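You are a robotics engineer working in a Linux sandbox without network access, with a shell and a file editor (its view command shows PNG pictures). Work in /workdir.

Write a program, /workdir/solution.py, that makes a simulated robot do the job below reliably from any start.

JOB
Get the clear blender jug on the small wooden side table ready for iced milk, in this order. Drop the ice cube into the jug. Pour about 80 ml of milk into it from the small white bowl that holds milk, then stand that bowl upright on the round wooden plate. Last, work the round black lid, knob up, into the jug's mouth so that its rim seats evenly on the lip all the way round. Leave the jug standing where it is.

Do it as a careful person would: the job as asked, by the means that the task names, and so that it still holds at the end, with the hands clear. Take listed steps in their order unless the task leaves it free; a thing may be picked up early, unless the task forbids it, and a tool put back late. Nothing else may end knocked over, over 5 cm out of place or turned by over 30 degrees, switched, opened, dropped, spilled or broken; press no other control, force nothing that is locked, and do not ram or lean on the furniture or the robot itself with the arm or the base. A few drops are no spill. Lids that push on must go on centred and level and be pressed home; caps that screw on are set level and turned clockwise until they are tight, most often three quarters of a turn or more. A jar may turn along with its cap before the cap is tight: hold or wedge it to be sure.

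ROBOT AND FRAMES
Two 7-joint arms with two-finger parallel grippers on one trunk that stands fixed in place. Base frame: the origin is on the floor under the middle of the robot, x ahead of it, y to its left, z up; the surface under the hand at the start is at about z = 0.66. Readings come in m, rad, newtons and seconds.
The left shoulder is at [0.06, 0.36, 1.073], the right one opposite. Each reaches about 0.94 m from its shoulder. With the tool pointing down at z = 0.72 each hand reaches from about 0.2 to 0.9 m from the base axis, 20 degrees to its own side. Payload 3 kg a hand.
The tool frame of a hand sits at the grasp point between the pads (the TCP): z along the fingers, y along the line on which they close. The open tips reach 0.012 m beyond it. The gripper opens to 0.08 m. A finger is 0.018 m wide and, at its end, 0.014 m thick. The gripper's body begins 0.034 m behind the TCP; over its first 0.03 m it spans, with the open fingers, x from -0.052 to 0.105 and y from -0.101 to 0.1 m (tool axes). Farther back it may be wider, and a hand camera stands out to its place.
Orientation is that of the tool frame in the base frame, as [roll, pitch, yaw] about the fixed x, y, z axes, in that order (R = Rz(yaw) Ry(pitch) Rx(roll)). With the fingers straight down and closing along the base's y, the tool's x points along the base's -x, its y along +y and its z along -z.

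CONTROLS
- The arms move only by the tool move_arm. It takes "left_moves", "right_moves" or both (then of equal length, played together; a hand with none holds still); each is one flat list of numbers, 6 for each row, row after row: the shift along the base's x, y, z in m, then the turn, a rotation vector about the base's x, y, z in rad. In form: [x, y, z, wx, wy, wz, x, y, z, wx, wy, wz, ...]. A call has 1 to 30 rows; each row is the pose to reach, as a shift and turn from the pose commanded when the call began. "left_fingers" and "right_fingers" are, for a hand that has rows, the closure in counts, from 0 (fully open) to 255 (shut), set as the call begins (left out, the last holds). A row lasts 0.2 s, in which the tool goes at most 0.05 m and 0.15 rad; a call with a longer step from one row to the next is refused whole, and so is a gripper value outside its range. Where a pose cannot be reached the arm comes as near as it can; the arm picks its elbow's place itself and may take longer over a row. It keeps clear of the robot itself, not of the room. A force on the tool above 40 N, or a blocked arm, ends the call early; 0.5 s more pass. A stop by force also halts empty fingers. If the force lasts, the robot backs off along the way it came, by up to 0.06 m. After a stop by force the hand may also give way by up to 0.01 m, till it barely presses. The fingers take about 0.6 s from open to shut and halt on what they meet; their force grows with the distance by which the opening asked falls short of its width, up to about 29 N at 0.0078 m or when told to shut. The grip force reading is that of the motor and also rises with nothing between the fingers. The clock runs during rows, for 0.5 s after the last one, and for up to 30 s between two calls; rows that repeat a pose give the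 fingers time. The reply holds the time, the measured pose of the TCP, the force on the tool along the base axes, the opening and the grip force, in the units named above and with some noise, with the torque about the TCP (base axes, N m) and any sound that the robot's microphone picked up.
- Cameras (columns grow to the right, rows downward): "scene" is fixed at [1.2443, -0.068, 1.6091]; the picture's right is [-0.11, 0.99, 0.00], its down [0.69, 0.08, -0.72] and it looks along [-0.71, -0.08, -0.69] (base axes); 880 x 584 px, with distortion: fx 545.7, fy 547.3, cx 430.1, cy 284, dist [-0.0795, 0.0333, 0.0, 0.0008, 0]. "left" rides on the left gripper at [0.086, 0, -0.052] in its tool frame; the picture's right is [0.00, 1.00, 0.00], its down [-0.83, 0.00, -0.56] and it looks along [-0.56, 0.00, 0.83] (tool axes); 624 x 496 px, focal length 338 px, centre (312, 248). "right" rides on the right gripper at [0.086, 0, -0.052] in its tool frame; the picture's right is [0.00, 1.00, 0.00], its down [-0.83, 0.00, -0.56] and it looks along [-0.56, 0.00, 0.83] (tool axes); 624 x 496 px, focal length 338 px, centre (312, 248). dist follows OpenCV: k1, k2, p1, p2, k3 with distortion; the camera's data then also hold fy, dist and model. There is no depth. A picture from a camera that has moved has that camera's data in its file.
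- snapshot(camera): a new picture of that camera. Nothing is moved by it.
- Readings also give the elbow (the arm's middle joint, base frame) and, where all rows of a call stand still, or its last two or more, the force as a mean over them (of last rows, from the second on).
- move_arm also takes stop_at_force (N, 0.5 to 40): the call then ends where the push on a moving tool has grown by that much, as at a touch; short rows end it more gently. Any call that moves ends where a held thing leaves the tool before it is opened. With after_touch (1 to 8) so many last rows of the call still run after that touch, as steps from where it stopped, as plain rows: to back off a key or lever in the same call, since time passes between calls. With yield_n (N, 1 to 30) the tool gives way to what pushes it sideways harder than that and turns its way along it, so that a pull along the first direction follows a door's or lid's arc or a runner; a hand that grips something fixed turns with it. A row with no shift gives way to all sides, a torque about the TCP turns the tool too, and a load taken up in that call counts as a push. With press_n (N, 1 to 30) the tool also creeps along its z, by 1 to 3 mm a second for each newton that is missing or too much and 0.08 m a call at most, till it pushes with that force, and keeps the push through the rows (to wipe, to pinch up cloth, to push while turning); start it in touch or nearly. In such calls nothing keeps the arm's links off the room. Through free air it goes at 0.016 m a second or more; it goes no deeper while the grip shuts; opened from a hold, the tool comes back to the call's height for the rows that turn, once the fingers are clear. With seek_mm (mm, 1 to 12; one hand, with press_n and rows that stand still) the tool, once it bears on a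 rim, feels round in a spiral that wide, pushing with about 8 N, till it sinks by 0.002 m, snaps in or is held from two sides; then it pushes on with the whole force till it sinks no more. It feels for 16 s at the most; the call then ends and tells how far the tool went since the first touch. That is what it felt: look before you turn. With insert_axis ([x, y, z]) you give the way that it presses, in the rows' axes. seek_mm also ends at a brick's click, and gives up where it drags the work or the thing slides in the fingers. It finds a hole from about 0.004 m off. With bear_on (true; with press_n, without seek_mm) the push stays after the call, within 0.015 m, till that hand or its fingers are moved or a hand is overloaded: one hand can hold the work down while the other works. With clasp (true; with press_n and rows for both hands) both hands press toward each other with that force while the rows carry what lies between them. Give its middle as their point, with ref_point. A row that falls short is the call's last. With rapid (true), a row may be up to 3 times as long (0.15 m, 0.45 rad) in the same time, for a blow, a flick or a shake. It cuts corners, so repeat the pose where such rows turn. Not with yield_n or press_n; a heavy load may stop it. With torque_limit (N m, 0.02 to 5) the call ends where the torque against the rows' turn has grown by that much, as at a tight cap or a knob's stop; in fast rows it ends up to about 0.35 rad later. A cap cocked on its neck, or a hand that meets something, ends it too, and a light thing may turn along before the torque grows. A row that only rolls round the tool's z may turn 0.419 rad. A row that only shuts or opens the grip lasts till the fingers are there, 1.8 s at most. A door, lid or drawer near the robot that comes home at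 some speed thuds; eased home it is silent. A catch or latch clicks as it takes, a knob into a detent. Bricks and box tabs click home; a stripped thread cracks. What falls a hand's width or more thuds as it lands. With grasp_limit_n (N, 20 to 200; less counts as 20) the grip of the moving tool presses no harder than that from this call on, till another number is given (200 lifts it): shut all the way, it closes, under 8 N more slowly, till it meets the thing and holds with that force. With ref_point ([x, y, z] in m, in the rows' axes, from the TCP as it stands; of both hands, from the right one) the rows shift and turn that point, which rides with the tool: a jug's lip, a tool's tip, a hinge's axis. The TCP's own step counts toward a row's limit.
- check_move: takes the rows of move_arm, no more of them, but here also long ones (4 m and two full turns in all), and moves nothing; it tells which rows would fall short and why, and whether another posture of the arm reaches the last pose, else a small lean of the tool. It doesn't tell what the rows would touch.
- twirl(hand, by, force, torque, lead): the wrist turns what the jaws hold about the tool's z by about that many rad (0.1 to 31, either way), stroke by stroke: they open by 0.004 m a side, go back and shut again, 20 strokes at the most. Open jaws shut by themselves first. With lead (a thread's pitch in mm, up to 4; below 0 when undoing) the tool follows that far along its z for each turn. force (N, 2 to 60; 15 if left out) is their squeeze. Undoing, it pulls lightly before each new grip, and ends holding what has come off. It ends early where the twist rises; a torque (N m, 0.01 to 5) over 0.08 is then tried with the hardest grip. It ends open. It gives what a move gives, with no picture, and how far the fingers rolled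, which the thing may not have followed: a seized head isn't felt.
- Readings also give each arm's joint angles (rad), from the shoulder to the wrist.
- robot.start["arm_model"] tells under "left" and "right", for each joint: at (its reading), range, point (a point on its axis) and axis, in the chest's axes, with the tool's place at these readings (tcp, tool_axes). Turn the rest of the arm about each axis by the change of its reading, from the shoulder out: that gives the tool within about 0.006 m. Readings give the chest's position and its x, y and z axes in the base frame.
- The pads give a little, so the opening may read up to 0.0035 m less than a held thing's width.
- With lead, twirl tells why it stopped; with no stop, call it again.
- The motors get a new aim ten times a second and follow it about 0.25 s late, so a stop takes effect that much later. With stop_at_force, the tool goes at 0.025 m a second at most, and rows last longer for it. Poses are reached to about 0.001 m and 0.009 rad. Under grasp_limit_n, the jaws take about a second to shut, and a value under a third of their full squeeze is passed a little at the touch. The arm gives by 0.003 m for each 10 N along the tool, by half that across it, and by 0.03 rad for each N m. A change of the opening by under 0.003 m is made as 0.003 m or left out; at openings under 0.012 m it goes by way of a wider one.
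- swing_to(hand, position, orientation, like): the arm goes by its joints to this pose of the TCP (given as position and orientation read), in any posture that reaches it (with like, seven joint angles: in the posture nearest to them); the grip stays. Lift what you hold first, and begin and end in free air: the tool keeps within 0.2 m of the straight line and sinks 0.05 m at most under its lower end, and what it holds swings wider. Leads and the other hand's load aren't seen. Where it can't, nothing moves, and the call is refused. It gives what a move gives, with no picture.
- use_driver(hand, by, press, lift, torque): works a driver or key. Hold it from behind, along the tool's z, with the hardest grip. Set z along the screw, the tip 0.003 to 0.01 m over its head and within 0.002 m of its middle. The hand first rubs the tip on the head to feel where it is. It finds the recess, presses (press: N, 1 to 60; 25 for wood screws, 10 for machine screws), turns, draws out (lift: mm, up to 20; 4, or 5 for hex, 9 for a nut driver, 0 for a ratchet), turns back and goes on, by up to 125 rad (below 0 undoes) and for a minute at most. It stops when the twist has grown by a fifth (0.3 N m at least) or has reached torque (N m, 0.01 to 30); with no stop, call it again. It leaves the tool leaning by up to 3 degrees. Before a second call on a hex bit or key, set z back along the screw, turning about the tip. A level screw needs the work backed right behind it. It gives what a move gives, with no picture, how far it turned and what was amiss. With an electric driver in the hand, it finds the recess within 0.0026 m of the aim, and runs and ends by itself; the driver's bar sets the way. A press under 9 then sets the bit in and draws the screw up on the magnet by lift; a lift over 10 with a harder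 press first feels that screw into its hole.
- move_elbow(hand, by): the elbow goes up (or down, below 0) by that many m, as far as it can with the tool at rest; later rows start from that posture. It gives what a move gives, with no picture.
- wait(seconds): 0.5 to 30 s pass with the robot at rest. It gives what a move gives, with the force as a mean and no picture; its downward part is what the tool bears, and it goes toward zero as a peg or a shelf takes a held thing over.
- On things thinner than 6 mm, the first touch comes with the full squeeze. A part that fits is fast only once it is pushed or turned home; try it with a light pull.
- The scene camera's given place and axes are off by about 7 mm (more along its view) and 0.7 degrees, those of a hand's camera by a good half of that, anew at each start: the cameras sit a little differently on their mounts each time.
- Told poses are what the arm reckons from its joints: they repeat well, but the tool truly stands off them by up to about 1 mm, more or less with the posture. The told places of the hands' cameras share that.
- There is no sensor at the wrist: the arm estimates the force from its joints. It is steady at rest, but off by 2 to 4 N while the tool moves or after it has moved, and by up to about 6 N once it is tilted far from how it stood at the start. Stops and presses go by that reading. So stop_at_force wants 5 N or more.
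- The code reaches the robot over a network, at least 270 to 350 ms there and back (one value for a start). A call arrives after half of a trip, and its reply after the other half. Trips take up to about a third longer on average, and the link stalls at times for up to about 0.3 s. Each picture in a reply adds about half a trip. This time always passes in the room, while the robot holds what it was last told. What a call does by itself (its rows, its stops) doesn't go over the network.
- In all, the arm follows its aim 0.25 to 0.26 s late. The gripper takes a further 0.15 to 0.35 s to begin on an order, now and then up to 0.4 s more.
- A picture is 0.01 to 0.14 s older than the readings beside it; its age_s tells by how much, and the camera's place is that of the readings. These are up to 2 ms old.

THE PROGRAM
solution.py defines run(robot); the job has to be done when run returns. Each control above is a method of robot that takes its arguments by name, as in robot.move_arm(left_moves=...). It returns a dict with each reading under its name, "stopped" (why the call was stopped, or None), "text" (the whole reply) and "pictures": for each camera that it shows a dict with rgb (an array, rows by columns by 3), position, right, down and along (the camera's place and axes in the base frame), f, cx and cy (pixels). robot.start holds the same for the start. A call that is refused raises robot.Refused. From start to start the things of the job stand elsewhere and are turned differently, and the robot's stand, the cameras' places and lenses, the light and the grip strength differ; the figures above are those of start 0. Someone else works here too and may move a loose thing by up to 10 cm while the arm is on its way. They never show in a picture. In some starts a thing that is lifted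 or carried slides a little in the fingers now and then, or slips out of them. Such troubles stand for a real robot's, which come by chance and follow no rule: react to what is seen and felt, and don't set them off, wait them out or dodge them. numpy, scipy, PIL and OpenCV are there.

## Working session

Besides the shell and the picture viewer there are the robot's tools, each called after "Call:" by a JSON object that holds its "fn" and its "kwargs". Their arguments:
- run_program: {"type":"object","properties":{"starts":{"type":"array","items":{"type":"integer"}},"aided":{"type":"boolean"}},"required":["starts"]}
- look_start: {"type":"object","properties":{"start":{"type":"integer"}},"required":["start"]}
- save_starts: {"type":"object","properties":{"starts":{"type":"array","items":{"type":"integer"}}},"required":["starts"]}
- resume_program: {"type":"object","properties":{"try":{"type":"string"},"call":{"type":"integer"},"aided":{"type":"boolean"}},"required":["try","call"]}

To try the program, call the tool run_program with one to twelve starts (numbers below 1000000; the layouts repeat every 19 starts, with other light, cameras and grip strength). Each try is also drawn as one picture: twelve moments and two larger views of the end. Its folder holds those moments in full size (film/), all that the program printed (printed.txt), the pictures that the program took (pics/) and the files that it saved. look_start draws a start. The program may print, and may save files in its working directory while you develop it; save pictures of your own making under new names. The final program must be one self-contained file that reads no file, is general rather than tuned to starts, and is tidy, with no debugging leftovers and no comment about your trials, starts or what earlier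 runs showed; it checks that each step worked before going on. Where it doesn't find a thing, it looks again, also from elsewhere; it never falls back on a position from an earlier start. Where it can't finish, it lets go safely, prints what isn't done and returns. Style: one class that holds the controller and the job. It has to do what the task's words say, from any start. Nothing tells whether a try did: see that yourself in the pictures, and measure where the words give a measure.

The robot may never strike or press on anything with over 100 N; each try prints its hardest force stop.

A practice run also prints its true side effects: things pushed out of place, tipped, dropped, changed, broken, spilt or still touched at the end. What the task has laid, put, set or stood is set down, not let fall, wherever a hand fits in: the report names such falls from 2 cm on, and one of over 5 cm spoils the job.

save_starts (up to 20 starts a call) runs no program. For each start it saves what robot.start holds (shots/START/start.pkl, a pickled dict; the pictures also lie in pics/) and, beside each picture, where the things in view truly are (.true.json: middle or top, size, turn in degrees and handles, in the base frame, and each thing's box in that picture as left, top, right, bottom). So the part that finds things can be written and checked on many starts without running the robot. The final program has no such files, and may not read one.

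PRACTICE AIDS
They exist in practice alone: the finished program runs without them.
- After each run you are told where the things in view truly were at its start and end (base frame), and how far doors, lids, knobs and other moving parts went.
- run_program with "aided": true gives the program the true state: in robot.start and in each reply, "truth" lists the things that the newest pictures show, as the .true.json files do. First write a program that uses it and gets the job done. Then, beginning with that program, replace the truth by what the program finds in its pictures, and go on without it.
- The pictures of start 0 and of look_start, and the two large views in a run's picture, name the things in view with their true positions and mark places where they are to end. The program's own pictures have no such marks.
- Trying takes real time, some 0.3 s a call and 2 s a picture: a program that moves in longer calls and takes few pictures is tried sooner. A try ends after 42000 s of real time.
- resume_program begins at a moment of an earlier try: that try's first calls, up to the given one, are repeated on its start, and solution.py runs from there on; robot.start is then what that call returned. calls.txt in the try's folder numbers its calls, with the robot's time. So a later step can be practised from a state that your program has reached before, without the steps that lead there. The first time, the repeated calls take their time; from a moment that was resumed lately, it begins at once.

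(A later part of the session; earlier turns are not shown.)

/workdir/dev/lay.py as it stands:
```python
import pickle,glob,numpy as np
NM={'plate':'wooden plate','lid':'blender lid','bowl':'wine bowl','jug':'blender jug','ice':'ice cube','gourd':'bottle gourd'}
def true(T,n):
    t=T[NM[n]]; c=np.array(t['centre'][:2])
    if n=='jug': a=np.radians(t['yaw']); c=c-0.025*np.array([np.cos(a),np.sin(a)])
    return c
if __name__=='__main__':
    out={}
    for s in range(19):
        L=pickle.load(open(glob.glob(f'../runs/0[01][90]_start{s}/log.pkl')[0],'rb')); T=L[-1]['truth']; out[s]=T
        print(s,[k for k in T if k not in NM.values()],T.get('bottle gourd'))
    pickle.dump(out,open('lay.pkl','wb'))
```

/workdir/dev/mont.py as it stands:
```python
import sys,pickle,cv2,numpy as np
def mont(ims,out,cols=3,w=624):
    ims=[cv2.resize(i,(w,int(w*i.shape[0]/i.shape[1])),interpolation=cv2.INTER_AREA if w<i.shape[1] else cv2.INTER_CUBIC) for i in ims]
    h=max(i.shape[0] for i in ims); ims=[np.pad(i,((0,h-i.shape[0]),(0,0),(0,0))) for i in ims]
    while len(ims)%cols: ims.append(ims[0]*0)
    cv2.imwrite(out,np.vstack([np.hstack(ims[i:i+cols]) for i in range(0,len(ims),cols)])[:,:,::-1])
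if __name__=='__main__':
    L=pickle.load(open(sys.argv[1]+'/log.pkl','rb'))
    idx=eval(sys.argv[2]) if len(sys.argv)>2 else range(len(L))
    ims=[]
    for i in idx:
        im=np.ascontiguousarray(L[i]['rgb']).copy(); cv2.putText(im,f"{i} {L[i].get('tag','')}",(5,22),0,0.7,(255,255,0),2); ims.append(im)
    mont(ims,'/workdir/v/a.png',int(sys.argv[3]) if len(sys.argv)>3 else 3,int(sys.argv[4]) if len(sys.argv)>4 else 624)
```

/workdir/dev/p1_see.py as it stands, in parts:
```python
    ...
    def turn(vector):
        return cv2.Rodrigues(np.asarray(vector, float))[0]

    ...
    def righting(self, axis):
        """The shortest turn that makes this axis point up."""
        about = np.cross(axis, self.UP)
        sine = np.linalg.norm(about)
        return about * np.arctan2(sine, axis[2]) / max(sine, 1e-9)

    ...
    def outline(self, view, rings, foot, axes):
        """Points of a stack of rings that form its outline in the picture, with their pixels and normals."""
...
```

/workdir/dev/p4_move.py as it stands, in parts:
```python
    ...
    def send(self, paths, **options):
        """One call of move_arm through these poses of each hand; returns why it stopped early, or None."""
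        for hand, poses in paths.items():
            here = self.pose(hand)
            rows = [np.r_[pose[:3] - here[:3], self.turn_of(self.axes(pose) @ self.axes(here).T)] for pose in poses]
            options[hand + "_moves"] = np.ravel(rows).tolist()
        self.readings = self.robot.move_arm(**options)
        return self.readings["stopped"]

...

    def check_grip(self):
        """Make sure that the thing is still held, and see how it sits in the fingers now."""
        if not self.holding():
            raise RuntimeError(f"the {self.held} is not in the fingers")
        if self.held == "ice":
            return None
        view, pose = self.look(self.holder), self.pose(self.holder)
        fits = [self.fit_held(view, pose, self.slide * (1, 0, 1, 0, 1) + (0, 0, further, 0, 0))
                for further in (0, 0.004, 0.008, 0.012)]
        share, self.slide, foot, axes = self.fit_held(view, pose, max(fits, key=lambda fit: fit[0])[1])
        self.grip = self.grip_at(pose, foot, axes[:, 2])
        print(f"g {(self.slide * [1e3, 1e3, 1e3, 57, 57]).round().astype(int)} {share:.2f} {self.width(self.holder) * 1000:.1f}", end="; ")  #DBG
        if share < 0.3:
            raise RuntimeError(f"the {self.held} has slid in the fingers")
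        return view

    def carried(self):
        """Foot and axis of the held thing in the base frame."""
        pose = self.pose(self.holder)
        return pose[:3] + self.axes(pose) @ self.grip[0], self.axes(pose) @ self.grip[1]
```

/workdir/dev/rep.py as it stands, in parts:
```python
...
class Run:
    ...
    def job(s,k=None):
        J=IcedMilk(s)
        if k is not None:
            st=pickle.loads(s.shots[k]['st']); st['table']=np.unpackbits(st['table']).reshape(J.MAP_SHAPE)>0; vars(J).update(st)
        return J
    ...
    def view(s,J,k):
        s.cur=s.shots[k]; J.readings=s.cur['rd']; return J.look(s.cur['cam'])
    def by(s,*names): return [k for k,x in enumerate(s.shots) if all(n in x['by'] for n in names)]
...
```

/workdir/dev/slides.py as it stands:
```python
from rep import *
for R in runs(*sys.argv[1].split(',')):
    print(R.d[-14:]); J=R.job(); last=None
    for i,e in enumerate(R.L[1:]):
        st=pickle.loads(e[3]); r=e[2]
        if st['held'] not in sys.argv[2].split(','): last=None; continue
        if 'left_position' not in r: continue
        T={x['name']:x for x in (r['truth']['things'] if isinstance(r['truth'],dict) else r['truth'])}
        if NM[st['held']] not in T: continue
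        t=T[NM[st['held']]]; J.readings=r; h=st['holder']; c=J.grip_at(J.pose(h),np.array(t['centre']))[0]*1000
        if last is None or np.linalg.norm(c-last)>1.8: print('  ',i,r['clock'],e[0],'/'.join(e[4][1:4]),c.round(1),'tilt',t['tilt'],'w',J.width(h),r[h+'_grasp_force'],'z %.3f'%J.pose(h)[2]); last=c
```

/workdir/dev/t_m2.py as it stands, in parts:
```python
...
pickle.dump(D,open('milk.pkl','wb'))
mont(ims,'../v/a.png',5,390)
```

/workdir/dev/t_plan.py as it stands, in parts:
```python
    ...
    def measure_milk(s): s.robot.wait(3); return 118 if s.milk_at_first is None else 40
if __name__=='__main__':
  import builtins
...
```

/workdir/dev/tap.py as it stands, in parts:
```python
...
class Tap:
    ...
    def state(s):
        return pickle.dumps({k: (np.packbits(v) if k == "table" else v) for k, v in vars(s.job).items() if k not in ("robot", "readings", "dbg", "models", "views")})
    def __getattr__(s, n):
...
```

Call:
{"fn": "run_program", "kwargs": {"starts": [0,1,2,5,9,12], "aided": true}}

```text
start 0: the program ran to its end; ended at 358 s after 148 calls; force stops 0; side effects: none; picture: runs/016_start0/film.png
truly, at the start (base frame, m): ice cube middle [0.576, -0.34, 0.674], turned 16.0 degrees; blender jug middle [0.41, -0.051, 0.763], turned -17.0 degrees; wine bowl middle [0.709, 0.147, 0.687], turned -43.0 degrees; wooden plate middle [0.735, -0.315, 0.669], turned -10.0 degrees; blender lid middle [0.465, -0.352, 0.679], turned 86.0 degrees
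truly, at the end (base frame, m): blender jug middle [0.41, -0.051, 0.763], turned -18.0 degrees; wine bowl middle [0.734, -0.315, 0.705], turned -23.0 degrees; wooden plate middle [0.735, -0.315, 0.669], turned -10.0 degrees; blender lid middle [0.386, -0.043, 0.872], turned 136.0 degrees
saw ice [-0.7 -0.8  0. ] 0.85
pick ice right [14.  0. 14.] z 0.0177 w 0.0301
bring ice jug right [45.  0.  0.] t 87.5
saw jug [1.1 0.  0.4] 0.97
ice change 1.10
saw bowl [ 1.6 -0.3 -0.5] 0.82
pick bowl left [-45.  19.   0.] z 0.0418 w 0.0064
g [-1  0  1  0  0] 0.65 6.4; saw bowl [-0.9 -0.4 -0.2] 0.82
pick bowl left [-25. -19.   0.] z 0.0413 w 0.0029
g [1 2 0 0 0] 0.47 2.9; g [ 2  2 -1  0  0] 0.47 2.9; bring bowl jug left [-46.  32.  -2.] t 146.5
g [ 2  1  0  0 -1] 0.48 2.9; saw jug [-1.2 -0.8  0.3] 0.97
g [1 1 1 0 0] 0.48 2.9; milk 131.03295154741042 0.86
g [ 2  2 -1  0  0] 0.47 2.9; milk 69.89162800167111 0.84
g [2 1 0 0 0] 0.48 2.9; milk 56.10135171110789 0.84
g [2 2 0 0 0] 0.48 2.9; milk 44.29188422020788 0.77
Poured 87 ml of milk.
bring bowl (np.float64(0.5740000000000001), np.float64(0.08400000000000007)) left [-45. -19.  -0.] t 216.9
g [1 1 0 0 0] 0.47 2.9; g [ 2  2 -1  0  0] 0.47 2.9; g [2 2 0 0 0] 0.47 2.9; put bowl [0.5746 0.0845 0.6593] F [0.8, 0.0, -0.5]
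saw bowl [-0.5 -0.8 -0.1] 0.82
pick bowl right [ -0. -19.   0.] z 0.0413 w 0.0029
g [0 1 0 1 0] 0.65 2.9; g [0 1 1 1 0] 0.66 2.9; bring bowl plate right [ 45. -18.   1.] t 260.9
g [ 0  1  3  2 -1] 0.66 2.9; saw plate [-0.1 -1.2  0.5] 0.86
g [0 1 1 1 0] 0.66 2.9; g [0 1 0 1 0] 0.65 2.9; put bowl [ 0.7351 -0.3143  0.6762] F [-3.4, 0.7, 0.2]
bowl stands 0.81
saw jug [1.1 1.2 0.3] 0.96
saw jug [0.  0.1 0.1] 0.72
saw lid [ 0.7  0.3 -0. ] 0.97
pick lid right [22.  0.  0.] z 0.0389 w 0.0512
g [ 0  1 -1  0  0] 0.70 51.2; g [ 0  1 -1  0 -1] 0.71 51.2; bring lid jug right [68. -0.  1.] t 313.1
g [ 0  0 -1 -1  0] 0.72 50.9; g [ 0  0  0  0 -1] 0.68 50.9; lid gap 0.0013 F [-3.4, 2.4, 0.3]
knob [ 0.0001  0.0001 -0.    ] 0.99 gap 0.0014 F [-4.1, 0.2, 10.9]
clock 357.9 cpu 18

start 1: the program ran to its end; ended at 271 s after 113 calls; force stops 0; side effects: none; picture: runs/016_start1/film.png
truly, at the start (base frame, m): ice cube middle [0.316, -0.019, 0.674], turned -35.0 degrees; blender jug middle [0.456, -0.001, 0.763], turned 178.0 degrees; wine bowl middle [0.492, 0.206, 0.687], turned -79.0 degrees; wooden plate middle [0.629, -0.323, 0.669], turned 86.0 degrees; blender lid middle [0.402, -0.334, 0.679], turned -97.0 degrees; bottle gourd middle [0.7, 0.038, 0.765], turned 90.0 degrees
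truly, at the end (base frame, m): ice cube middle [0.459, -0.025, 0.701], turned 135.0 degrees; blender jug middle [0.457, -0.001, 0.763], turned 178.0 degrees; wine bowl middle [0.63, -0.323, 0.705], turned -135.0 degrees; wooden plate middle [0.629, -0.323, 0.669], turned 86.0 degrees; blender lid middle [0.482, -0.002, 0.872], turned -52.0 degrees
saw ice [0.9 0.5 0. ] 0.83
pick ice right [147.   0.  29.] z 0.0180 w 0.03
bring ice jug right [68.  0.  0.] t 88.2
saw jug [0.2 0.3 0.4] 0.97
ice change 0.94
saw bowl [ 0.6  1.3 -0.2] 0.82
pick bowl right [ 68. -19.   0.] z 0.0418 w 0.003
g [ 8  0  1  1 -4] 0.51 3.0; g [ 8  0  0  0 -4] 0.51 3.0; bring bowl jug right [45. 32. -5.] t 124.1
g [ 7  0  3  1 -5] 0.53 3.0; saw jug [0.1 0.1 0.1] 0.95
g [ 8  0  0  0 -4] 0.52 3.0; milk 108.35694671230311 0.45
g [ 9  1  0  0 -4] 0.48 2.7; milk 41.017134376597525 0.62
g [ 9  0  0  0 -4] 0.50 2.7; milk 28.41333561276164 0.65
Poured 80 ml of milk.
bring bowl plate right [ 22. -20.   3.] t 174.6
g [ 8  0  0  0 -4] 0.50 2.7; saw plate [ 0.9 -0.7 -0.9] 1.00
g [ 8  0  0  0 -4] 0.51 2.7; g [ 8  0  1  1 -4] 0.52 2.7; put bowl [ 0.6304 -0.3236  0.6771] F [-1.6, -0.6, 1.2]
bowl stands 0.83
saw jug [-0.2 -0.   0. ] 0.99
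saw jug [-0.1  0.1 -0.5] 0.76
saw lid [0.7 1.2 0.4] 0.99
pick lid right [22.  0.  0.] z 0.0378 w 0.0513
g [ 0  0 -1  0  0] 0.60 51.3; g [0 0 0 0 0] 0.61 51.3; bring lid jug right [68. -0.  1.] t 223.7
g [ 1  0  0  0 -1] 0.55 51.3; g [ 1  0 -1  0 -1] 0.58 51.3; lid gap 0.0027 F [-1.2, 2.1, 0.6]
knob [ 0.0005  0.0003 -0.    ] 0.99 gap 0.0002 F [-2.0, -3.1, 15.0]
clock 270.8 cpu 16

start 2: the program ran to its end; ended at 346 s after 144 calls; force stops 0; side effects: spilled 16 ml or g; something was spilt; picture: runs/016_start2/film.png
truly, at the start (base frame, m): ice cube middle [0.552, -0.064, 0.674], turned 96.0 degrees; blender jug middle [0.344, 0.106, 0.763], turned 22.0 degrees; wine bowl middle [0.629, 0.193, 0.687], turned 113.0 degrees; wooden plate middle [0.747, -0.218, 0.669], turned -112.0 degrees; blender lid middle [0.399, -0.263, 0.679], turned 23.0 degrees
truly, at the end (base frame, m): blender jug middle [0.344, 0.107, 0.763], turned 22.0 degrees; wine bowl middle [0.746, -0.217, 0.705], turned -45.0 degrees; wooden plate middle [0.747, -0.218, 0.669], turned -112.0 degrees; blender lid middle [0.321, 0.097, 0.872], turned 72.0 degrees
saw ice [1.2 0.7 0. ] 0.84
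pick ice right [  7.   0. -14.] z 0.0179 w 0.0301
bring ice jug right [90.  0.  0.] t 81.0
saw jug [-0.3  0.3 -1.5] 0.92
ice change 1.19
saw bowl [ 0.2  1.4 -0.4] 0.82
pick bowl left [-22. -19.   0.] z 0.0425 w 0.0064
g [-1  1  1  0  1] 0.54 6.4; saw bowl [-0.1  0.2 -0.3] 0.82
pick bowl left [-43. -19.   0.] z 0.0413 w 0.0029
g [ 0  1  2  1 -1] 0.53 2.9; g [1 2 2 1 0] 0.53 2.9; bring bowl jug left [-180.   33.   -0.] t 140.5
g [ 0  1  8  1 -1] 0.67 2.9; saw jug [ 0.3 -0.6 -1.3] 0.93
g [ 0  1  8  1 -1] 0.68 2.9; milk 102.55823323290885 0.77
g [ 1  1  8  1 -1] 0.65 2.9; milk 33.918080991572396 0.65
g [ 0  1  9  1 -1] 0.67 2.9; milk 21.861833474383516 0.58
Poured 81 ml of milk.
bring bowl (np.float64(0.47000000000000003), np.float64(-0.04399999999999993)) left [-180.  -18.    1.] t 201.2
g [ 1  1  8  1 -1] 0.67 2.9; g [ 0  1  8  1 -1] 0.68 2.9; g [ 1  1  8  1 -1] 0.68 2.9; put bowl [ 0.4704 -0.0444  0.6588] F [-0.4, -1.5, 2.9]
saw bowl [-0.2  0.5 -0.1] 0.82
pick bowl right [45. 19.  0.] z 0.0409 w 0.0029
g [ 0 -1  0 -1  0] 0.65 2.9; g [ 0 -1  0 -1 -1] 0.65 2.9; bring bowl plate right [22. 19.  1.] t 245.5
g [ 0  0  1 -1 -1] 0.66 2.9; saw plate [-1.   0.4  0.3] 0.87
g [ 0  0  0 -1  0] 0.65 2.9; g [ 0 -1  0 -1  0] 0.65 2.9; put bowl [ 0.7466 -0.2174  0.6777] F [1.0, -1.1, 0.7]
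bowl stands 0.82
saw jug [-0.   0.3 -1.1] 0.94
saw jug [-0.3 -0.1 -0.1] 0.68
saw lid [-0.4  1.   0.8] 0.99
pick lid right [45.  0.  0.] z 0.0375 w 0.0506
g [ 0  0 -1  0 -1] 0.70 50.6; g [ 0  0 -1  0 -1] 0.72 50.9; bring lid jug right [90.  0.  1.] t 298.1
g [ 0  0  0  0 -1] 0.64 50.2; g [ 0  0  0  0 -1] 0.62 50.2; lid gap 0.0014 F [-0.5, -0.9, 0.3]
knob [ 0.0003  0.0007 -0.    ] 1.00 gap -0.0001 F [-1.3, -0.6, 11.5]
clock 345.8 cpu 18

start 5: the program ran to its end; ended at 833 s after 402 calls; force stops 0; side effects: spilled 6 ml or g; something was spilt; picture: runs/016_start5/film.png
truly, at the start (base frame, m): ice cube middle [0.574, -0.205, 0.674], turned 29.0 degrees; blender jug middle [0.384, -0.049, 0.763], turned 136.0 degrees; wine bowl middle [0.49, 0.226, 0.687], turned -127.0 degrees; wooden plate middle [0.791, -0.287, 0.669], turned 59.0 degrees; blender lid middle [0.377, -0.3, 0.679], turned 0.0 degrees
truly, at the end (base frame, m): blender jug middle [0.398, -0.086, 0.763], turned 138.0 degrees; wine bowl middle [0.792, -0.286, 0.705], turned -180.0 degrees; wooden plate middle [0.791, -0.287, 0.669], turned 59.0 degrees; blender lid middle [0.532, 0.095, 0.679], turned 29.0 degrees
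 0  6  0 -2] 0.72 49.8; put lid [ 0.5291 -0.2538  0.6605] F [0.1, 1.9, 2.3]
saw jug [  7.9 -18.3  -0. ] 0.97
saw jug [0.2 0.2 0.2] 0.72
saw lid [ 0.2  1.2 -0.1] 0.98
pick lid right [45.  0.  0.] z 0.0379 w 0.05
g [ 0  0 -1  0  0] 0.59 50.0; g [-1 -1 -1  0  0] 0.59 50.0; bring lid jug right [68. -0.  0.] t 572.0
g [ 0 -1 -1  0 -1] 0.58 50.0; g [ 1 -1 -1  0 -1] 0.57 50.0; lid gap 0.0072 F [1.1, 0.1, 2.1]
g [ 0 -1  0  0 -2] 0.57 50.0; lid gap 0.0129 F [1.1, 3.2, 0.9]
g [ 0 -1 -1  0 -2] 0.56 50.0; lid gap 0.0127 F [0.1, 2.2, 3.6]
g [ 0 -1 -1  0 -2] 0.56 50.0; lid gap 0.0126 F [0.1, 1.6, 1.4]
g [ 0 -1  0  0 -2] 0.53 50.0; lid gap 0.0121 F [1.2, 2.2, 3.0]
g [ 0  0 -1  0 -2] 0.54 50.0; lid gap 0.0126 F [-0.7, 2.7, 2.3]
g [ 1 -1 -1  0 -2] 0.56 50.0; lid gap 0.0127 F [1.1, 1.8, 3.4]
Trouble: the lid does not go into the jug's mouth
bring lid (np.float64(0.528), np.float64(0.09000000000000008)) right [68.  0.  2.] t 627.0
g [ 1 -1 -1  0 -3] 0.57 50.0; g [ 0 -1  2  0 -2] 0.62 49.8; g [ 1 -1  2  0 -3] 0.57 49.8; put lid [0.5298 0.0907 0.6601] F [0.8, 2.4, 3.3]
saw jug [  6.  -13.6   0.3] 0.97
saw jug [ 0.4 -0.3  0.6] 0.73
saw lid [1.5 1.3 2. ] 0.98
pick lid left [-45.   0.   0.] z 0.0388 w 0.0509
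g [ 0  1 -2  0  0] 0.68 50.9; g [ 0  0 -2  0 -1] 0.66 50.9; bring lid jug left [-68.  -0.   1.] t 697.7
g [ 1  1 -2  0 -1] 0.61 50.9; g [ 0  0 -2  0 -1] 0.62 50.9; lid gap 0.0076 F [-1.0, -1.3, -0.1]
g [ 0  0 -2  0 -2] 0.57 50.5; lid gap 0.0131 F [-0.6, 0.0, -0.4]
g [ 1  0 -1  0 -2] 0.58 50.5; lid gap 0.0130 F [0.0, -0.6, 0.2]
g [ 1  0 -2  0 -2] 0.57 50.5; lid gap 0.0135 F [-1.7, -1.1, -0.1]
g [ 1  1 -1  0 -2] 0.55 50.3; lid gap 0.0132 F [-0.4, -0.4, -0.6]
g [ 0  0 -2  0 -3] 0.55 50.3; lid gap 0.0133 F [-0.2, -0.2, -0.3]
g [ 1  0 -1  0 -3] 0.54 50.3; lid gap 0.0132 F [-0.5, 0.2, 0.0]
Trouble: the lid does not go into the jug's mouth
bring lid (np.float64(0.528), np.float64(0.09000000000000008)) left [-45.  -0.   3.] t 753.4
g [ 1  0 -1  1 -3] 0.57 50.3; g [ 0  0 -2  0 -3] 0.57 50.3; g [ 1  0 -1  0 -3] 0.57 50.3; put lid [0.5287 0.09   0.6608] F [-0.2, -0.8, -0.6]
saw jug [9.7 6.4 0.3] 1.00
saw jug [ 0.4 -0.3  0.6] 0.72
saw lid [1.2 0.4 2.2] 0.99
pick lid left [-45.   0.   0.] z 0.0382 w 0.0503
g [ 0  2 -2  0  0] 0.68 50.3; g [ 0  1 -2  0 -1] 0.68 50.3; bring lid jug left [-68.  -0.   1.] t 820.3
Trouble: a move was stopped: stopped in row 6 (left hand): the held thing left the tool; the commanded pose is now the measured one
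Not done: the lid is not seated
clock 832.4 cpu 46

start 9: the program ran to its end; ended at 339 s after 144 calls; force stops 0; side effects: none; picture: runs/016_start9/film.png
truly, at the start (base frame, m): ice cube middle [0.398, -0.178, 0.674], turned 142.0 degrees; blender jug middle [0.536, -0.079, 0.763], turned 114.0 degrees; wine bowl middle [0.677, 0.177, 0.687], turned 137.0 degrees; wooden plate middle [0.72, -0.323, 0.669], turned 1.0 degrees; blender lid middle [0.43, -0.304, 0.679], turned -87.0 degrees
truly, at the end (base frame, m): ice cube middle [0.516, -0.115, 0.701], turned 16.0 degrees; blender jug middle [0.536, -0.079, 0.763], turned 115.0 degrees; wine bowl middle [0.721, -0.32, 0.705], turned 45.0 degrees; wooden plate middle [0.72, -0.323, 0.669], turned 1.0 degrees; blender lid middle [0.546, -0.101, 0.872], turned -63.0 degrees
saw ice [0.4 0.4 0. ] 0.84
pick ice right [52.  0.  0.] z 0.0173 w 0.0299
bring ice jug right [45.  0.  0.] t 86.7
saw jug [-0.2 -0.5  0.2] 0.99
ice change 1.10
saw bowl [-0.2 -0.1 -0.2] 0.82
pick bowl right [ 90. -19.   0.] z 0.0415 w 0.0064
g [ 1  0 -1  0  0] 0.42 6.4; saw bowl [ 1.8  2.7 -0.1] 0.82
pick bowl left [-24. -19.   0.] z 0.0411 w 0.0029
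g [ 3  2  0  1 -1] 0.57 2.9; g [ 2  2  0  1 -1] 0.56 2.9; bring bowl jug left [-22.  33.  -1.] t 147.9
g [ 3  2  0  0 -1] 0.57 2.9; saw jug [0.6 0.7 0.3] 0.98
g [ 3  2  0  0 -1] 0.56 2.9; milk 114.25933234161975 0.82
g [ 3  2  0  0 -1] 0.57 2.9; milk 53.67154538229469 0.86
g [ 3  2  0  0 -1] 0.57 2.9; milk 30.19042689880918 0.87
Poured 84 ml of milk.
bring bowl (np.float64(0.516), np.float64(0.14400000000000002)) left [-45. -19.   1.] t 200.5
g [ 3  2  0  1 -1] 0.57 2.9; g [ 2  1  1  1 -1] 0.56 2.9; g [ 2  1  3  2 -2] 0.59 2.9; put bowl [0.5163 0.1425 0.6587] F [-0.4, -0.6, 0.1]
saw bowl [ 0.8  1.1 -0.3] 0.82
pick bowl right [90. 19.  0.] z 0.0412 w 0.0029
g [ 0 -1 -1  0  0] 0.46 2.9; g [ 0 -1  0  0  0] 0.46 2.9; bring bowl plate right [22. 19. -0.] t 243.2
g [ 0 -1 -1  0  0] 0.45 2.9; saw plate [-0.4  0.8  0.7] 0.82
g [ 1 -1 -1  0  0] 0.45 2.9; g [ 0 -1 -1  0  0] 0.45 2.9; put bowl [ 0.7198 -0.3228  0.6796] F [-1.3, -0.6, 0.6]
bowl stands 0.82
saw jug [-0.6 -0.4 -0.1] 0.99
saw jug [ 0.  -0.3 -0.2] 0.74
saw lid [-0.1 -0.2  0.9] 1.00
pick lid right [22.  0.  0.] z 0.0385 w 0.0506
g [-2  0  1  0  4] 0.53 50.6; g [-1  0 -1  0  0] 0.57 50.6; bring lid jug right [45. -0. -0.] t 294.8
g [-1 -1  2 -1  4] 0.57 50.6; g [ 0  0 -1  0  1] 0.56 50.6; lid gap 0.0029 F [-0.1, 2.2, 5.3]
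knob [ 0.0001  0.0005 -0.    ] 1.00 gap -0.0010 F [-3.3, 0.2, 14.1]
clock 339.3 cpu 18

start 12: the program ran to its end; ended at 221 s after 87 calls; force stops 0; side effects: cunca is still touched; picture: runs/016_start12/film.png
truly, at the start (base frame, m): ice cube middle [0.758, 0.085, 0.674], turned -45.0 degrees; blender jug middle [0.694, -0.157, 0.763], turned -169.0 degrees; wine bowl middle [0.421, -0.291, 0.687], turned 83.0 degrees; wooden plate middle [0.413, 0.251, 0.669], turned -118.0 degrees; blender lid middle [0.755, 0.281, 0.679], turned 15.0 degrees
truly, at the end (base frame, m): ice cube middle [0.705, -0.129, 0.696], turned 122.0 degrees; blender jug middle [0.694, -0.157, 0.763], turned -169.0 degrees; wine bowl middle [0.572, -0.001, 0.709], turned -158.0 degrees; wooden plate middle [0.413, 0.251, 0.669], turned -118.0 degrees; blender lid middle [0.755, 0.281, 0.679], turned 15.0 degrees; bottle gourd middle [0.358, -0.12, 0.765], turned -90.0 degrees
saw ice [-1.1  0.3  0. ] 0.79
pick ice left [-45.   0.   0.] z 0.0178 w 0.0301
bring ice jug left [-68.   0. -17.] t 84.5
saw jug [ 0.5 -0.9 -0.7] 0.81
ice change 0.09
Trouble: the ice cube is not to be seen in the jug
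ice change 0.44
saw bowl [-0.5 -1.3 -0.5] 0.83
pick bowl right [22. 19.  0.] z 0.0419 w 0.0029
g [ 6 -1  1 -1 -2] 0.43 2.9; g [ 6 -1 -1  0 -2] 0.41 2.9; bring bowl jug right [ 46. -32.  -6.] t 185.9
g [ 2  1 17  2  1] 0.49 2.9; saw jug [-0.5  1.4 -0.4] 0.97
g [ 5 -4 22  0 -3] 0.47 2.9; milk 16.15733990125092 0.44
Trouble: the level of the milk does not show
bring bowl (np.float64(0.5740000000000001), np.float64(-0.005999999999999894)) right [135.  20.   3.] t 200.8
g [ 8  5 20  9 -6] 0.42 2.9; g [10  3  7 14 -4] 0.46 2.9; g [ 7 10  7 18  0] 0.36 2.9; put bowl [ 0.5716 -0.0093  0.6673] F [-2.5, -0.1, -2.9]
Trouble: the bowl met something above its place
Trouble: there is no free spot for the bowl
Trouble: there is no free spot for the bowl
Trouble: there is no free spot for the bowl
Not done: the milk is not poured
Not done: the bowl is not on the plate
Not done: the lid is not seated
Trouble: there is no free spot for the bowl
Trouble: there is no free spot for the bowl
Trouble: there is no free spot for the bowl
Trouble: there is no free spot for the bowl
Trouble: there is no free spot for the bowl
Not done: the hands are not clear
clock 219.9 cpu 24
```

View /workdir/runs/016_start2/film.png

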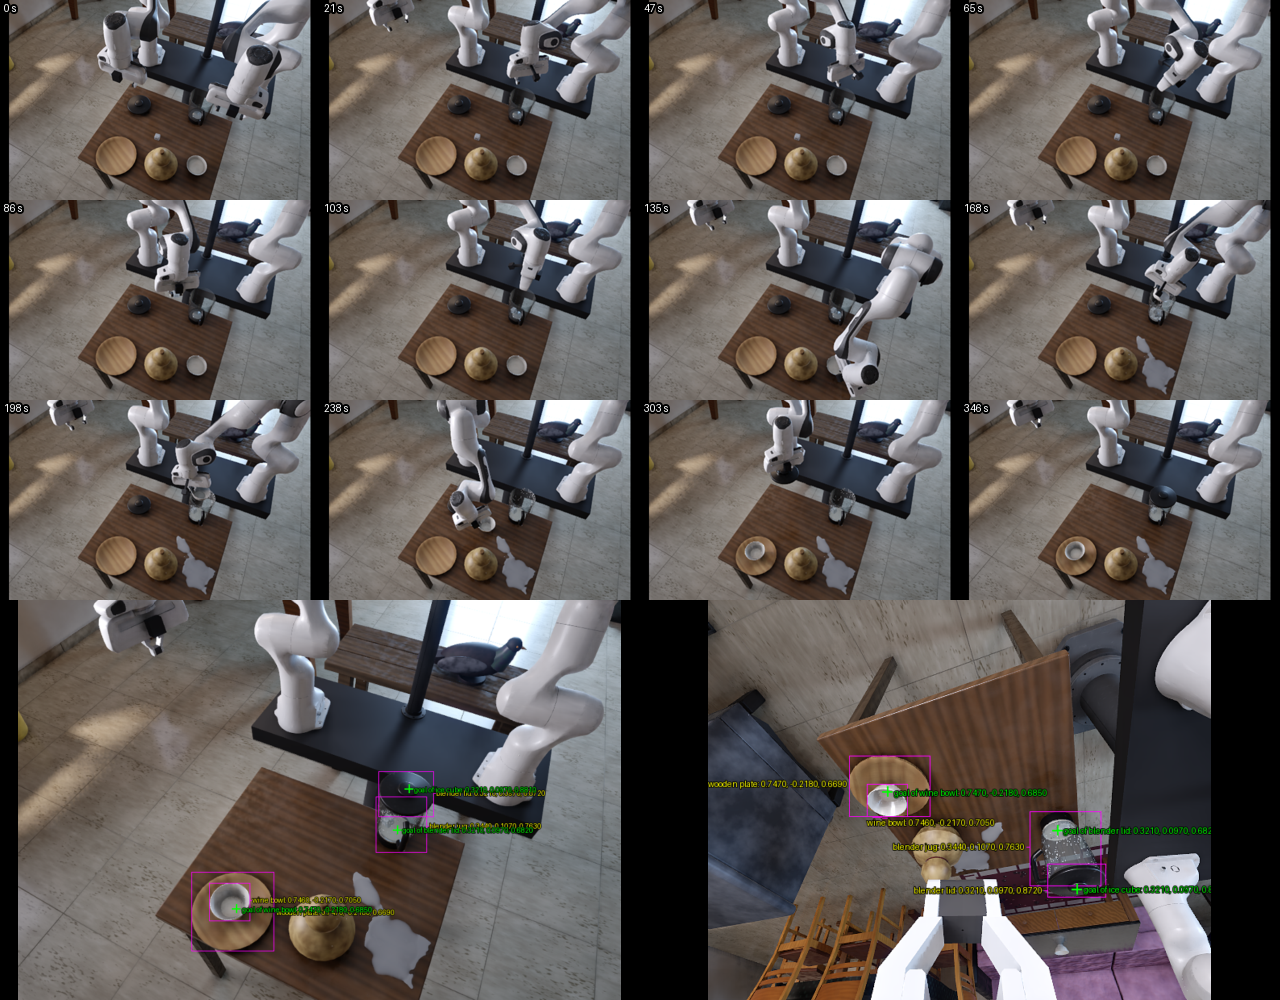

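```bash
cd /workdir/dev && head -c 3000 ../runs/016_start5/printed.txt; python3 slides.py "016*" bowl,lid
```

```text
saw ice [-0.   0.4  0. ] 0.75
pick ice right [-62.   0.  14.] z 0.0179 w 0.03
bring ice jug right [68.  0.  0.] t 90.2
saw jug [ 0.1 -0.1  0.3] 0.96
ice change 1.02
saw bowl [ 0.5  1.1 -0.4] 0.82
pick bowl right [45. 19.  0.] z 0.0423 w 0.0049
g [ 4  0  1  0 -3] 0.57 4.9; saw bowl [ 0.6 -1.8 -0. ] 0.82
pick bowl right [ 80. -19.   0.] z 0.0400 w 0.0029
g [-16  -5  27   0  -1] 0.62 2.9; g [-17  -4  25  -1   0] 0.61 2.9; bring bowl jug right [-20.  30.  13.] t 146.4
g [-17  -5  26  -1   0] 0.61 2.9; saw jug [ 0.1 -0.   0.5] 0.98
g [-17  -6  26  -1   0] 0.62 2.9; milk 7.05485981576891 0.38
Trouble: the level of the milk does not show
bring bowl (np.float64(0.48200000000000004), np.float64(0.17200000000000004)) right [ 68. -20.   0.] t 164.7
g [-17  -5  27   0   0] 0.61 2.9; g [-17  -5  26   0   1] 0.62 2.9; g [-17  -5  26   0   1] 0.64 2.9; put bowl [0.482  0.1718 0.6551] F [0.9, 2.2, 0.7]
saw bowl [ 0.3  0.5 -0.3] 0.82
pick bowl right [67. 19.  0.] z 0.0409 w 0.0029
g [ 0 -2 -2  0  0] 0.51 2.9; g [ 0 -2 -1  0  0] 0.51 2.9; bring bowl jug right [ 68. -32.   0.] t 234.0
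g [-1 -2  0 -1  0] 0.53 2.9; saw jug [-0.1  0.5  0.1] 0.91
g [ 0 -2  0  0  0] 0.53 2.9; milk 103.99824257259208 0.83
g [-1 -2  0 -1  0] 0.53 2.9; milk 32.02503666227351 0.70
g [-1 -2  0 -1  0] 0.52 2.9; milk 25.85354188543287 0.63
Poured 78 ml of milk.
bring bowl plate right [22. 19. -0.] t 284.3
g [-1 -2  0  0  0] 0.54 2.9; saw plate [ 1.9  1.6 -0.6] 0.83
g [-1 -2  1 -1  0] 0.54 2.9; g [-1 -2  0  0  0] 0.53 2.9; put bowl [ 0.7922 -0.2874  0.678 ] F [1.6, 1.6, 4.2]
bowl stands 0.82
saw jug [ 0.1 -0.1  0.2] 0.97
saw jug [0.2 0.1 0.1] 0.74
saw lid [ 0.9 -0.7  4.6] 0.99
pick lid right [45.  0.  0.] z 0.0387 w 0.05
g [ 0  0 -1  0 -1] 0.58 50.0; g [ 0  1 -1  0 -1] 0.57 50.0; bring lid jug right [68. -0.  1.] t 333.1
g [ 0  0 -1  0 -1] 0.58 50.0; g [ 0  0 -1  0 -1] 0.58 50.0; lid gap 0.0070 F [-1.2, 2.3, 3.6]
g [ 0  0  0  0 -1] 0.58 50.0; lid gap 0.0131 F [1.1, 1.5, 4.9]
g [ 0  0  6  0 -1] 0.72 49.8; lid gap 0.0123 F [1.0, 1.0, 1.4]
g [ 0  0  6  0 -1] 0.72 49.8; lid gap 0.0124 F [2.3, 2.0, 3.4]
g [ 0  0  6  0 -1] 0.71 49.8; lid gap 0.0122 F [1.2, 0.5, 3.3]
g [ 0  0  6  0 -2] 0.68 49.8; lid gap 0.0121 F [1.1, 1.9, 2.2]
g [ 0  0  6  0 -2] 0.69 49.8; lid gap 0.0121 F [0.7, 1.0, 2.5]
Trouble: the lid does not go into the jug's mouth
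bring lid (np.float64(0.526), np.float64(-0.25399999999999995)) right [45. -0.  2.] t 388.5
g [ 0  0  6  0 -2] 0.72 49.8; g [ 0  0  5  0 -2] 0.71 49.8; g [ 0  0  5  0 -2] 0.72 49.8; put lid [ 0.527  -0.2534  0.6608] F [0.4, 2.5, 2.1]
saw jug [ -9.5 -11.    0.1] 0.94
saw jug [-0.   0.2 -0.1] 0.72
saw lid [ 1.1  0.9 -0.1] 1.00
pick lid right [45.  0.  0.] z 0.0383 w 0.05
g [ 0 -1 -1  0  0] 0.62 50.0; g [ 0 -1 -1  0  0] 0.62 50.0; bring lid jug right [68. -0.  0.] t 453.0
g [ 1 -1  7  0 -1] 0.71 49.8; g [ 0 -1  7  0 -1] 0.72 49.8; lid gap 0.0070 F [0.6, 1.5, 2.3]
g [ 0  0  7  0 -1] 0.70 49.8; lid gap 0.0123 F [0.3, 1.0, 4.1]
g [ 0  0  7  0 -1] 0.68 49.8; lid gap 0.0122bash:  3792 Killed                     python3 slides.py "016*" bowl,lid
```

```bash
cd /workdir/dev && sed -i 's/"models", "views")/"models", "views", "empty_jug")/' tap.py && ls -la ../runs/016*/log.pkl && free -g | head -2 && cat > slim.py <<'E'
import pickle,sys
for f in sys.argv[1:]:
    L=pickle.load(open(f,'rb'))
    for i in range(1,len(L)):
        st=pickle.loads(L[i][3]); st.pop('empty_jug',None); L[i]=L[i][:3]+(pickle.dumps(st),)+L[i][4:]
    pickle.dump(L,open(f,'wb'))
E
for f in ../runs/016*/log.pkl; do python3 slim.py $f; done; ls -la ../runs/016*/log.pkl
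```

```text
-rw-r--r-- 1 agent agent  861171549 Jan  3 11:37 ../runs/016_start0/log.pkl
-rw-r--r-- 1 agent agent  663607312 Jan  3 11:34 ../runs/016_start1/log.pkl
-rw-r--r-- 1 agent agent  514438568 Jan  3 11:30 ../runs/016_start12/log.pkl
-rw-r--r-- 1 agent agent  848291244 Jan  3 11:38 ../runs/016_start2/log.pkl
-rw-r--r-- 1 agent agent 2376670930 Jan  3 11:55 ../runs/016_start5/log.pkl
-rw-r--r-- 1 agent agent  837460325 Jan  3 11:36 ../runs/016_start9/log.pkl
               total        used        free      shared  buff/cache   available
Mem:               3           0           3           0           0           3
-rw-r--r-- 1 agent agent  6858602 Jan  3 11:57 ../runs/016_start0/log.pkl
-rw-r--r-- 1 agent agent  5230361 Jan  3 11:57 ../runs/016_start1/log.pkl
-rw-r--r-- 1 agent agent  4019473 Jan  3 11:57 ../runs/016_start12/log.pkl
-rw-r--r-- 1 agent agent  6669468 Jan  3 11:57 ../runs/016_start2/log.pkl
-rw-r--r-- 1 agent agent 18638888 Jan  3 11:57 ../runs/016_start5/log.pkl
-rw-r--r-- 1 agent agent  6672016 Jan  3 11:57 ../runs/016_start9/log.pkl
```

```bash
cd /workdir/dev && df -h /workdir | tail -1; python3 slides.py "016*" bowl,lid | cut -c1-130 | sed 's/move_arm //' | head -70; cat > t_held.py <<'E'
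from rep import *
def draw(J,v,foot,axis,col,im):
    ax=J.turn(-J.righting(axis))
    _,px,_=J.outline(v,J.OUTLINES[J.held][0],foot,ax)
    for p in px: cv2.circle(im,tuple(np.round(p).astype(int)),2,col,-1)
if __name__=='__main__':
  ims=[]
  for d,sel in (('016_start5',[0,1,3]),('016_start12',[0,2,3,4,6]),('016_start0',[4])):
    R=Run(d); ks=[k for k in R.by('check_grip') if R.job(k).held=='bowl']
    for i in sel:
        k=ks[i]; J=R.job(k); v=R.view(J,k); J.look=lambda c:v; J.check_grip(); im=v['rgb'].copy(); draw(J,v,*J.carried(),(255,0,0),im)
        t=R.shots[k]['T'][NM['bowl']]; draw(J,v,np.array(t['centre'])-[0,0,0.0265],J.UP,(0,255,0),im); cv2.putText(im,'%s %d tilt %s'%(d,i,t['tilt']),(5,25),0,0.8,(255,255,0),2); ims.append(im)
  mont(ims,'../v/a.png',3,520)
E
python3 t_held.py
```

```text
/dev/vda        252G  2.4G   79G   3% /
uns/016_start0
   46 126.2 set_fingers/pick:bowl/bring:bowl [-0.5 37.4 27.3] tilt 1 w 0.0064 29.1 z 0.700
   55 144.2 set_fingers/pick:bowl/bring:bowl [  0.9 -36.1  26. ] tilt 1 w 0.0029 29.3 z 0.700
   100 258.7 set_fingers/pick:bowl/bring:bowl [ -0.6 -36.5  26.2] tilt 1 w 0.0029 29.0 z 0.700
   126 310.9 set_fingers/pick:lid/bring:lid [ 1.1 -0.3 18.1] tilt 0 w 0.0512 29.1 z 0.697
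uns/016_start1
   47 122.0 set_fingers/pick:bowl/bring:bowl [  6.4 -36.   27.1] tilt 3 w 0.003 39.3 z 0.701
   90 221.5 set_fingers/pick:lid/bring:lid [ 0.4  0.1 18.2] tilt 0 w 0.0513 38.8 z 0.697
uns/016_start2
   46 125.0 set_fingers/pick:bowl/bring:bowl [ -0.5 -36.1  28.8] tilt 1 w 0.0064 40.7 z 0.702
   55 138.2 set_fingers/pick:bowl/bring:bowl [  0.1 -35.8  27.1] tilt 1 w 0.0029 40.8 z 0.701
   59 146.5 follow/bring:bowl/pour_milk [  0.1 -36.1  33.2] tilt 1 w 0.0029 41.1 z 0.989
   95 243.4 set_fingers/pick:bowl/bring:bowl [-0.3 36.3 27.2] tilt 1 w 0.0029 40.8 z 0.700
   121 295.9 set_fingers/pick:lid/bring:lid [-0.1  0.1 18. ] tilt 0 w 0.0506 40.9 z 0.697
uns/016_start5
   47 125.8 set_fingers/pick:bowl/bring:bowl [ 2.6 36.6 28.8] tilt 3 w 0.0049 23.9 z 0.702
   57 144.4 set_fingers/pick:bowl/bring:bowl [  0.1 -36.   25.8] tilt 0 w 0.0029 24.4 z 0.699
   96 231.9 set_fingers/pick:bowl/bring:bowl [-1.5 35.7 26.8] tilt 1 w 0.0029 24.1 z 0.700
   139 331.0 set_fingers/pick:lid/bring:lid [ 0.3 -0.6 18.1] tilt 0 w 0.05 24.2 z 0.698
   152 355.2 follow/insert_lid/seat_lid [ 0.3  0.3 24.7] tilt 1 w 0.0498 23.7 z 0.913
   202 450.9 set_fingers/pick:lid/bring:lid [ 0.6 -0.6 17.7] tilt 0 w 0.05 23.9 z 0.698
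   206 459.1 follow/bring:lid/insert_lid [ 0.8  0.2 24.7] tilt 0 w 0.0498 23.6 z 0.989
   265 569.5 set_fingers/pick:lid/bring:lid [ 0.6  0.2 17.3] tilt 0 w 0.05 24.4 z 0.697
   301 636.1 follow/put:lid/free_hands [ 0.1 -0.1 20.1] tilt 2 w 0.0498 24.0 z 0.726
   330 695.6 set_fingers/pick:lid/bring:lid [ 0.5 -0.6 18.2] tilt 0 w 0.0509 24.2 z 0.698
   394 818.2 set_fingers/pick:lid/bring:lid [ 1.7  0.3 17.6] tilt 0 w 0.0503 24.0 z 0.698
   398 822.9 follow/bring:lid/insert_lid [ 1.9  3.8 97.6] tilt 0 w 0.0049 0.2 z 0.777
uns/016_start9
   45 116.4 set_fingers/pick:bowl/bring:bowl [ -0.7 -37.2  29. ] tilt 0 w 0.0064 22.2 z 0.702
   57 145.7 set_fingers/pick:bowl/bring:bowl [  1.5 -36.   27.7] tilt 1 w 0.0029 22.2 z 0.701
   96 241.0 set_fingers/pick:bowl/bring:bowl [-1.8 36.2 28. ] tilt 1 w 0.0029 21.3 z 0.701
   122 292.6 set_fingers/pick:lid/bring:lid [-0.4  0.2 18.6] tilt 0 w 0.0506 22.5 z 0.699
ns/016_start12
   68 183.9 set_fingers/pick:bowl/bring:bowl [ 4.8 35.6 27.9] tilt 2 w 0.0029 26.3 z 0.701
g [ 4  0  1  0 -3] 0.57 4.9; g [-16  -5  27   0  -1] 0.62 2.9; g [-17  -5  26  -1   0] 0.61 2.9; g [ 6 -1  1 -1 -2] 0.43 2.9; g [ 2  1 17  2  1] 0.49 2.9; g [ 5 -4 22  0 -3] 0.47 2.9; g [ 8  5 20  9 -6] 0.42 2.9; g [ 7 10  7 18  0] 0.36 2.9; g [1 1 1 0 0] 0.48 2.9; 
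```

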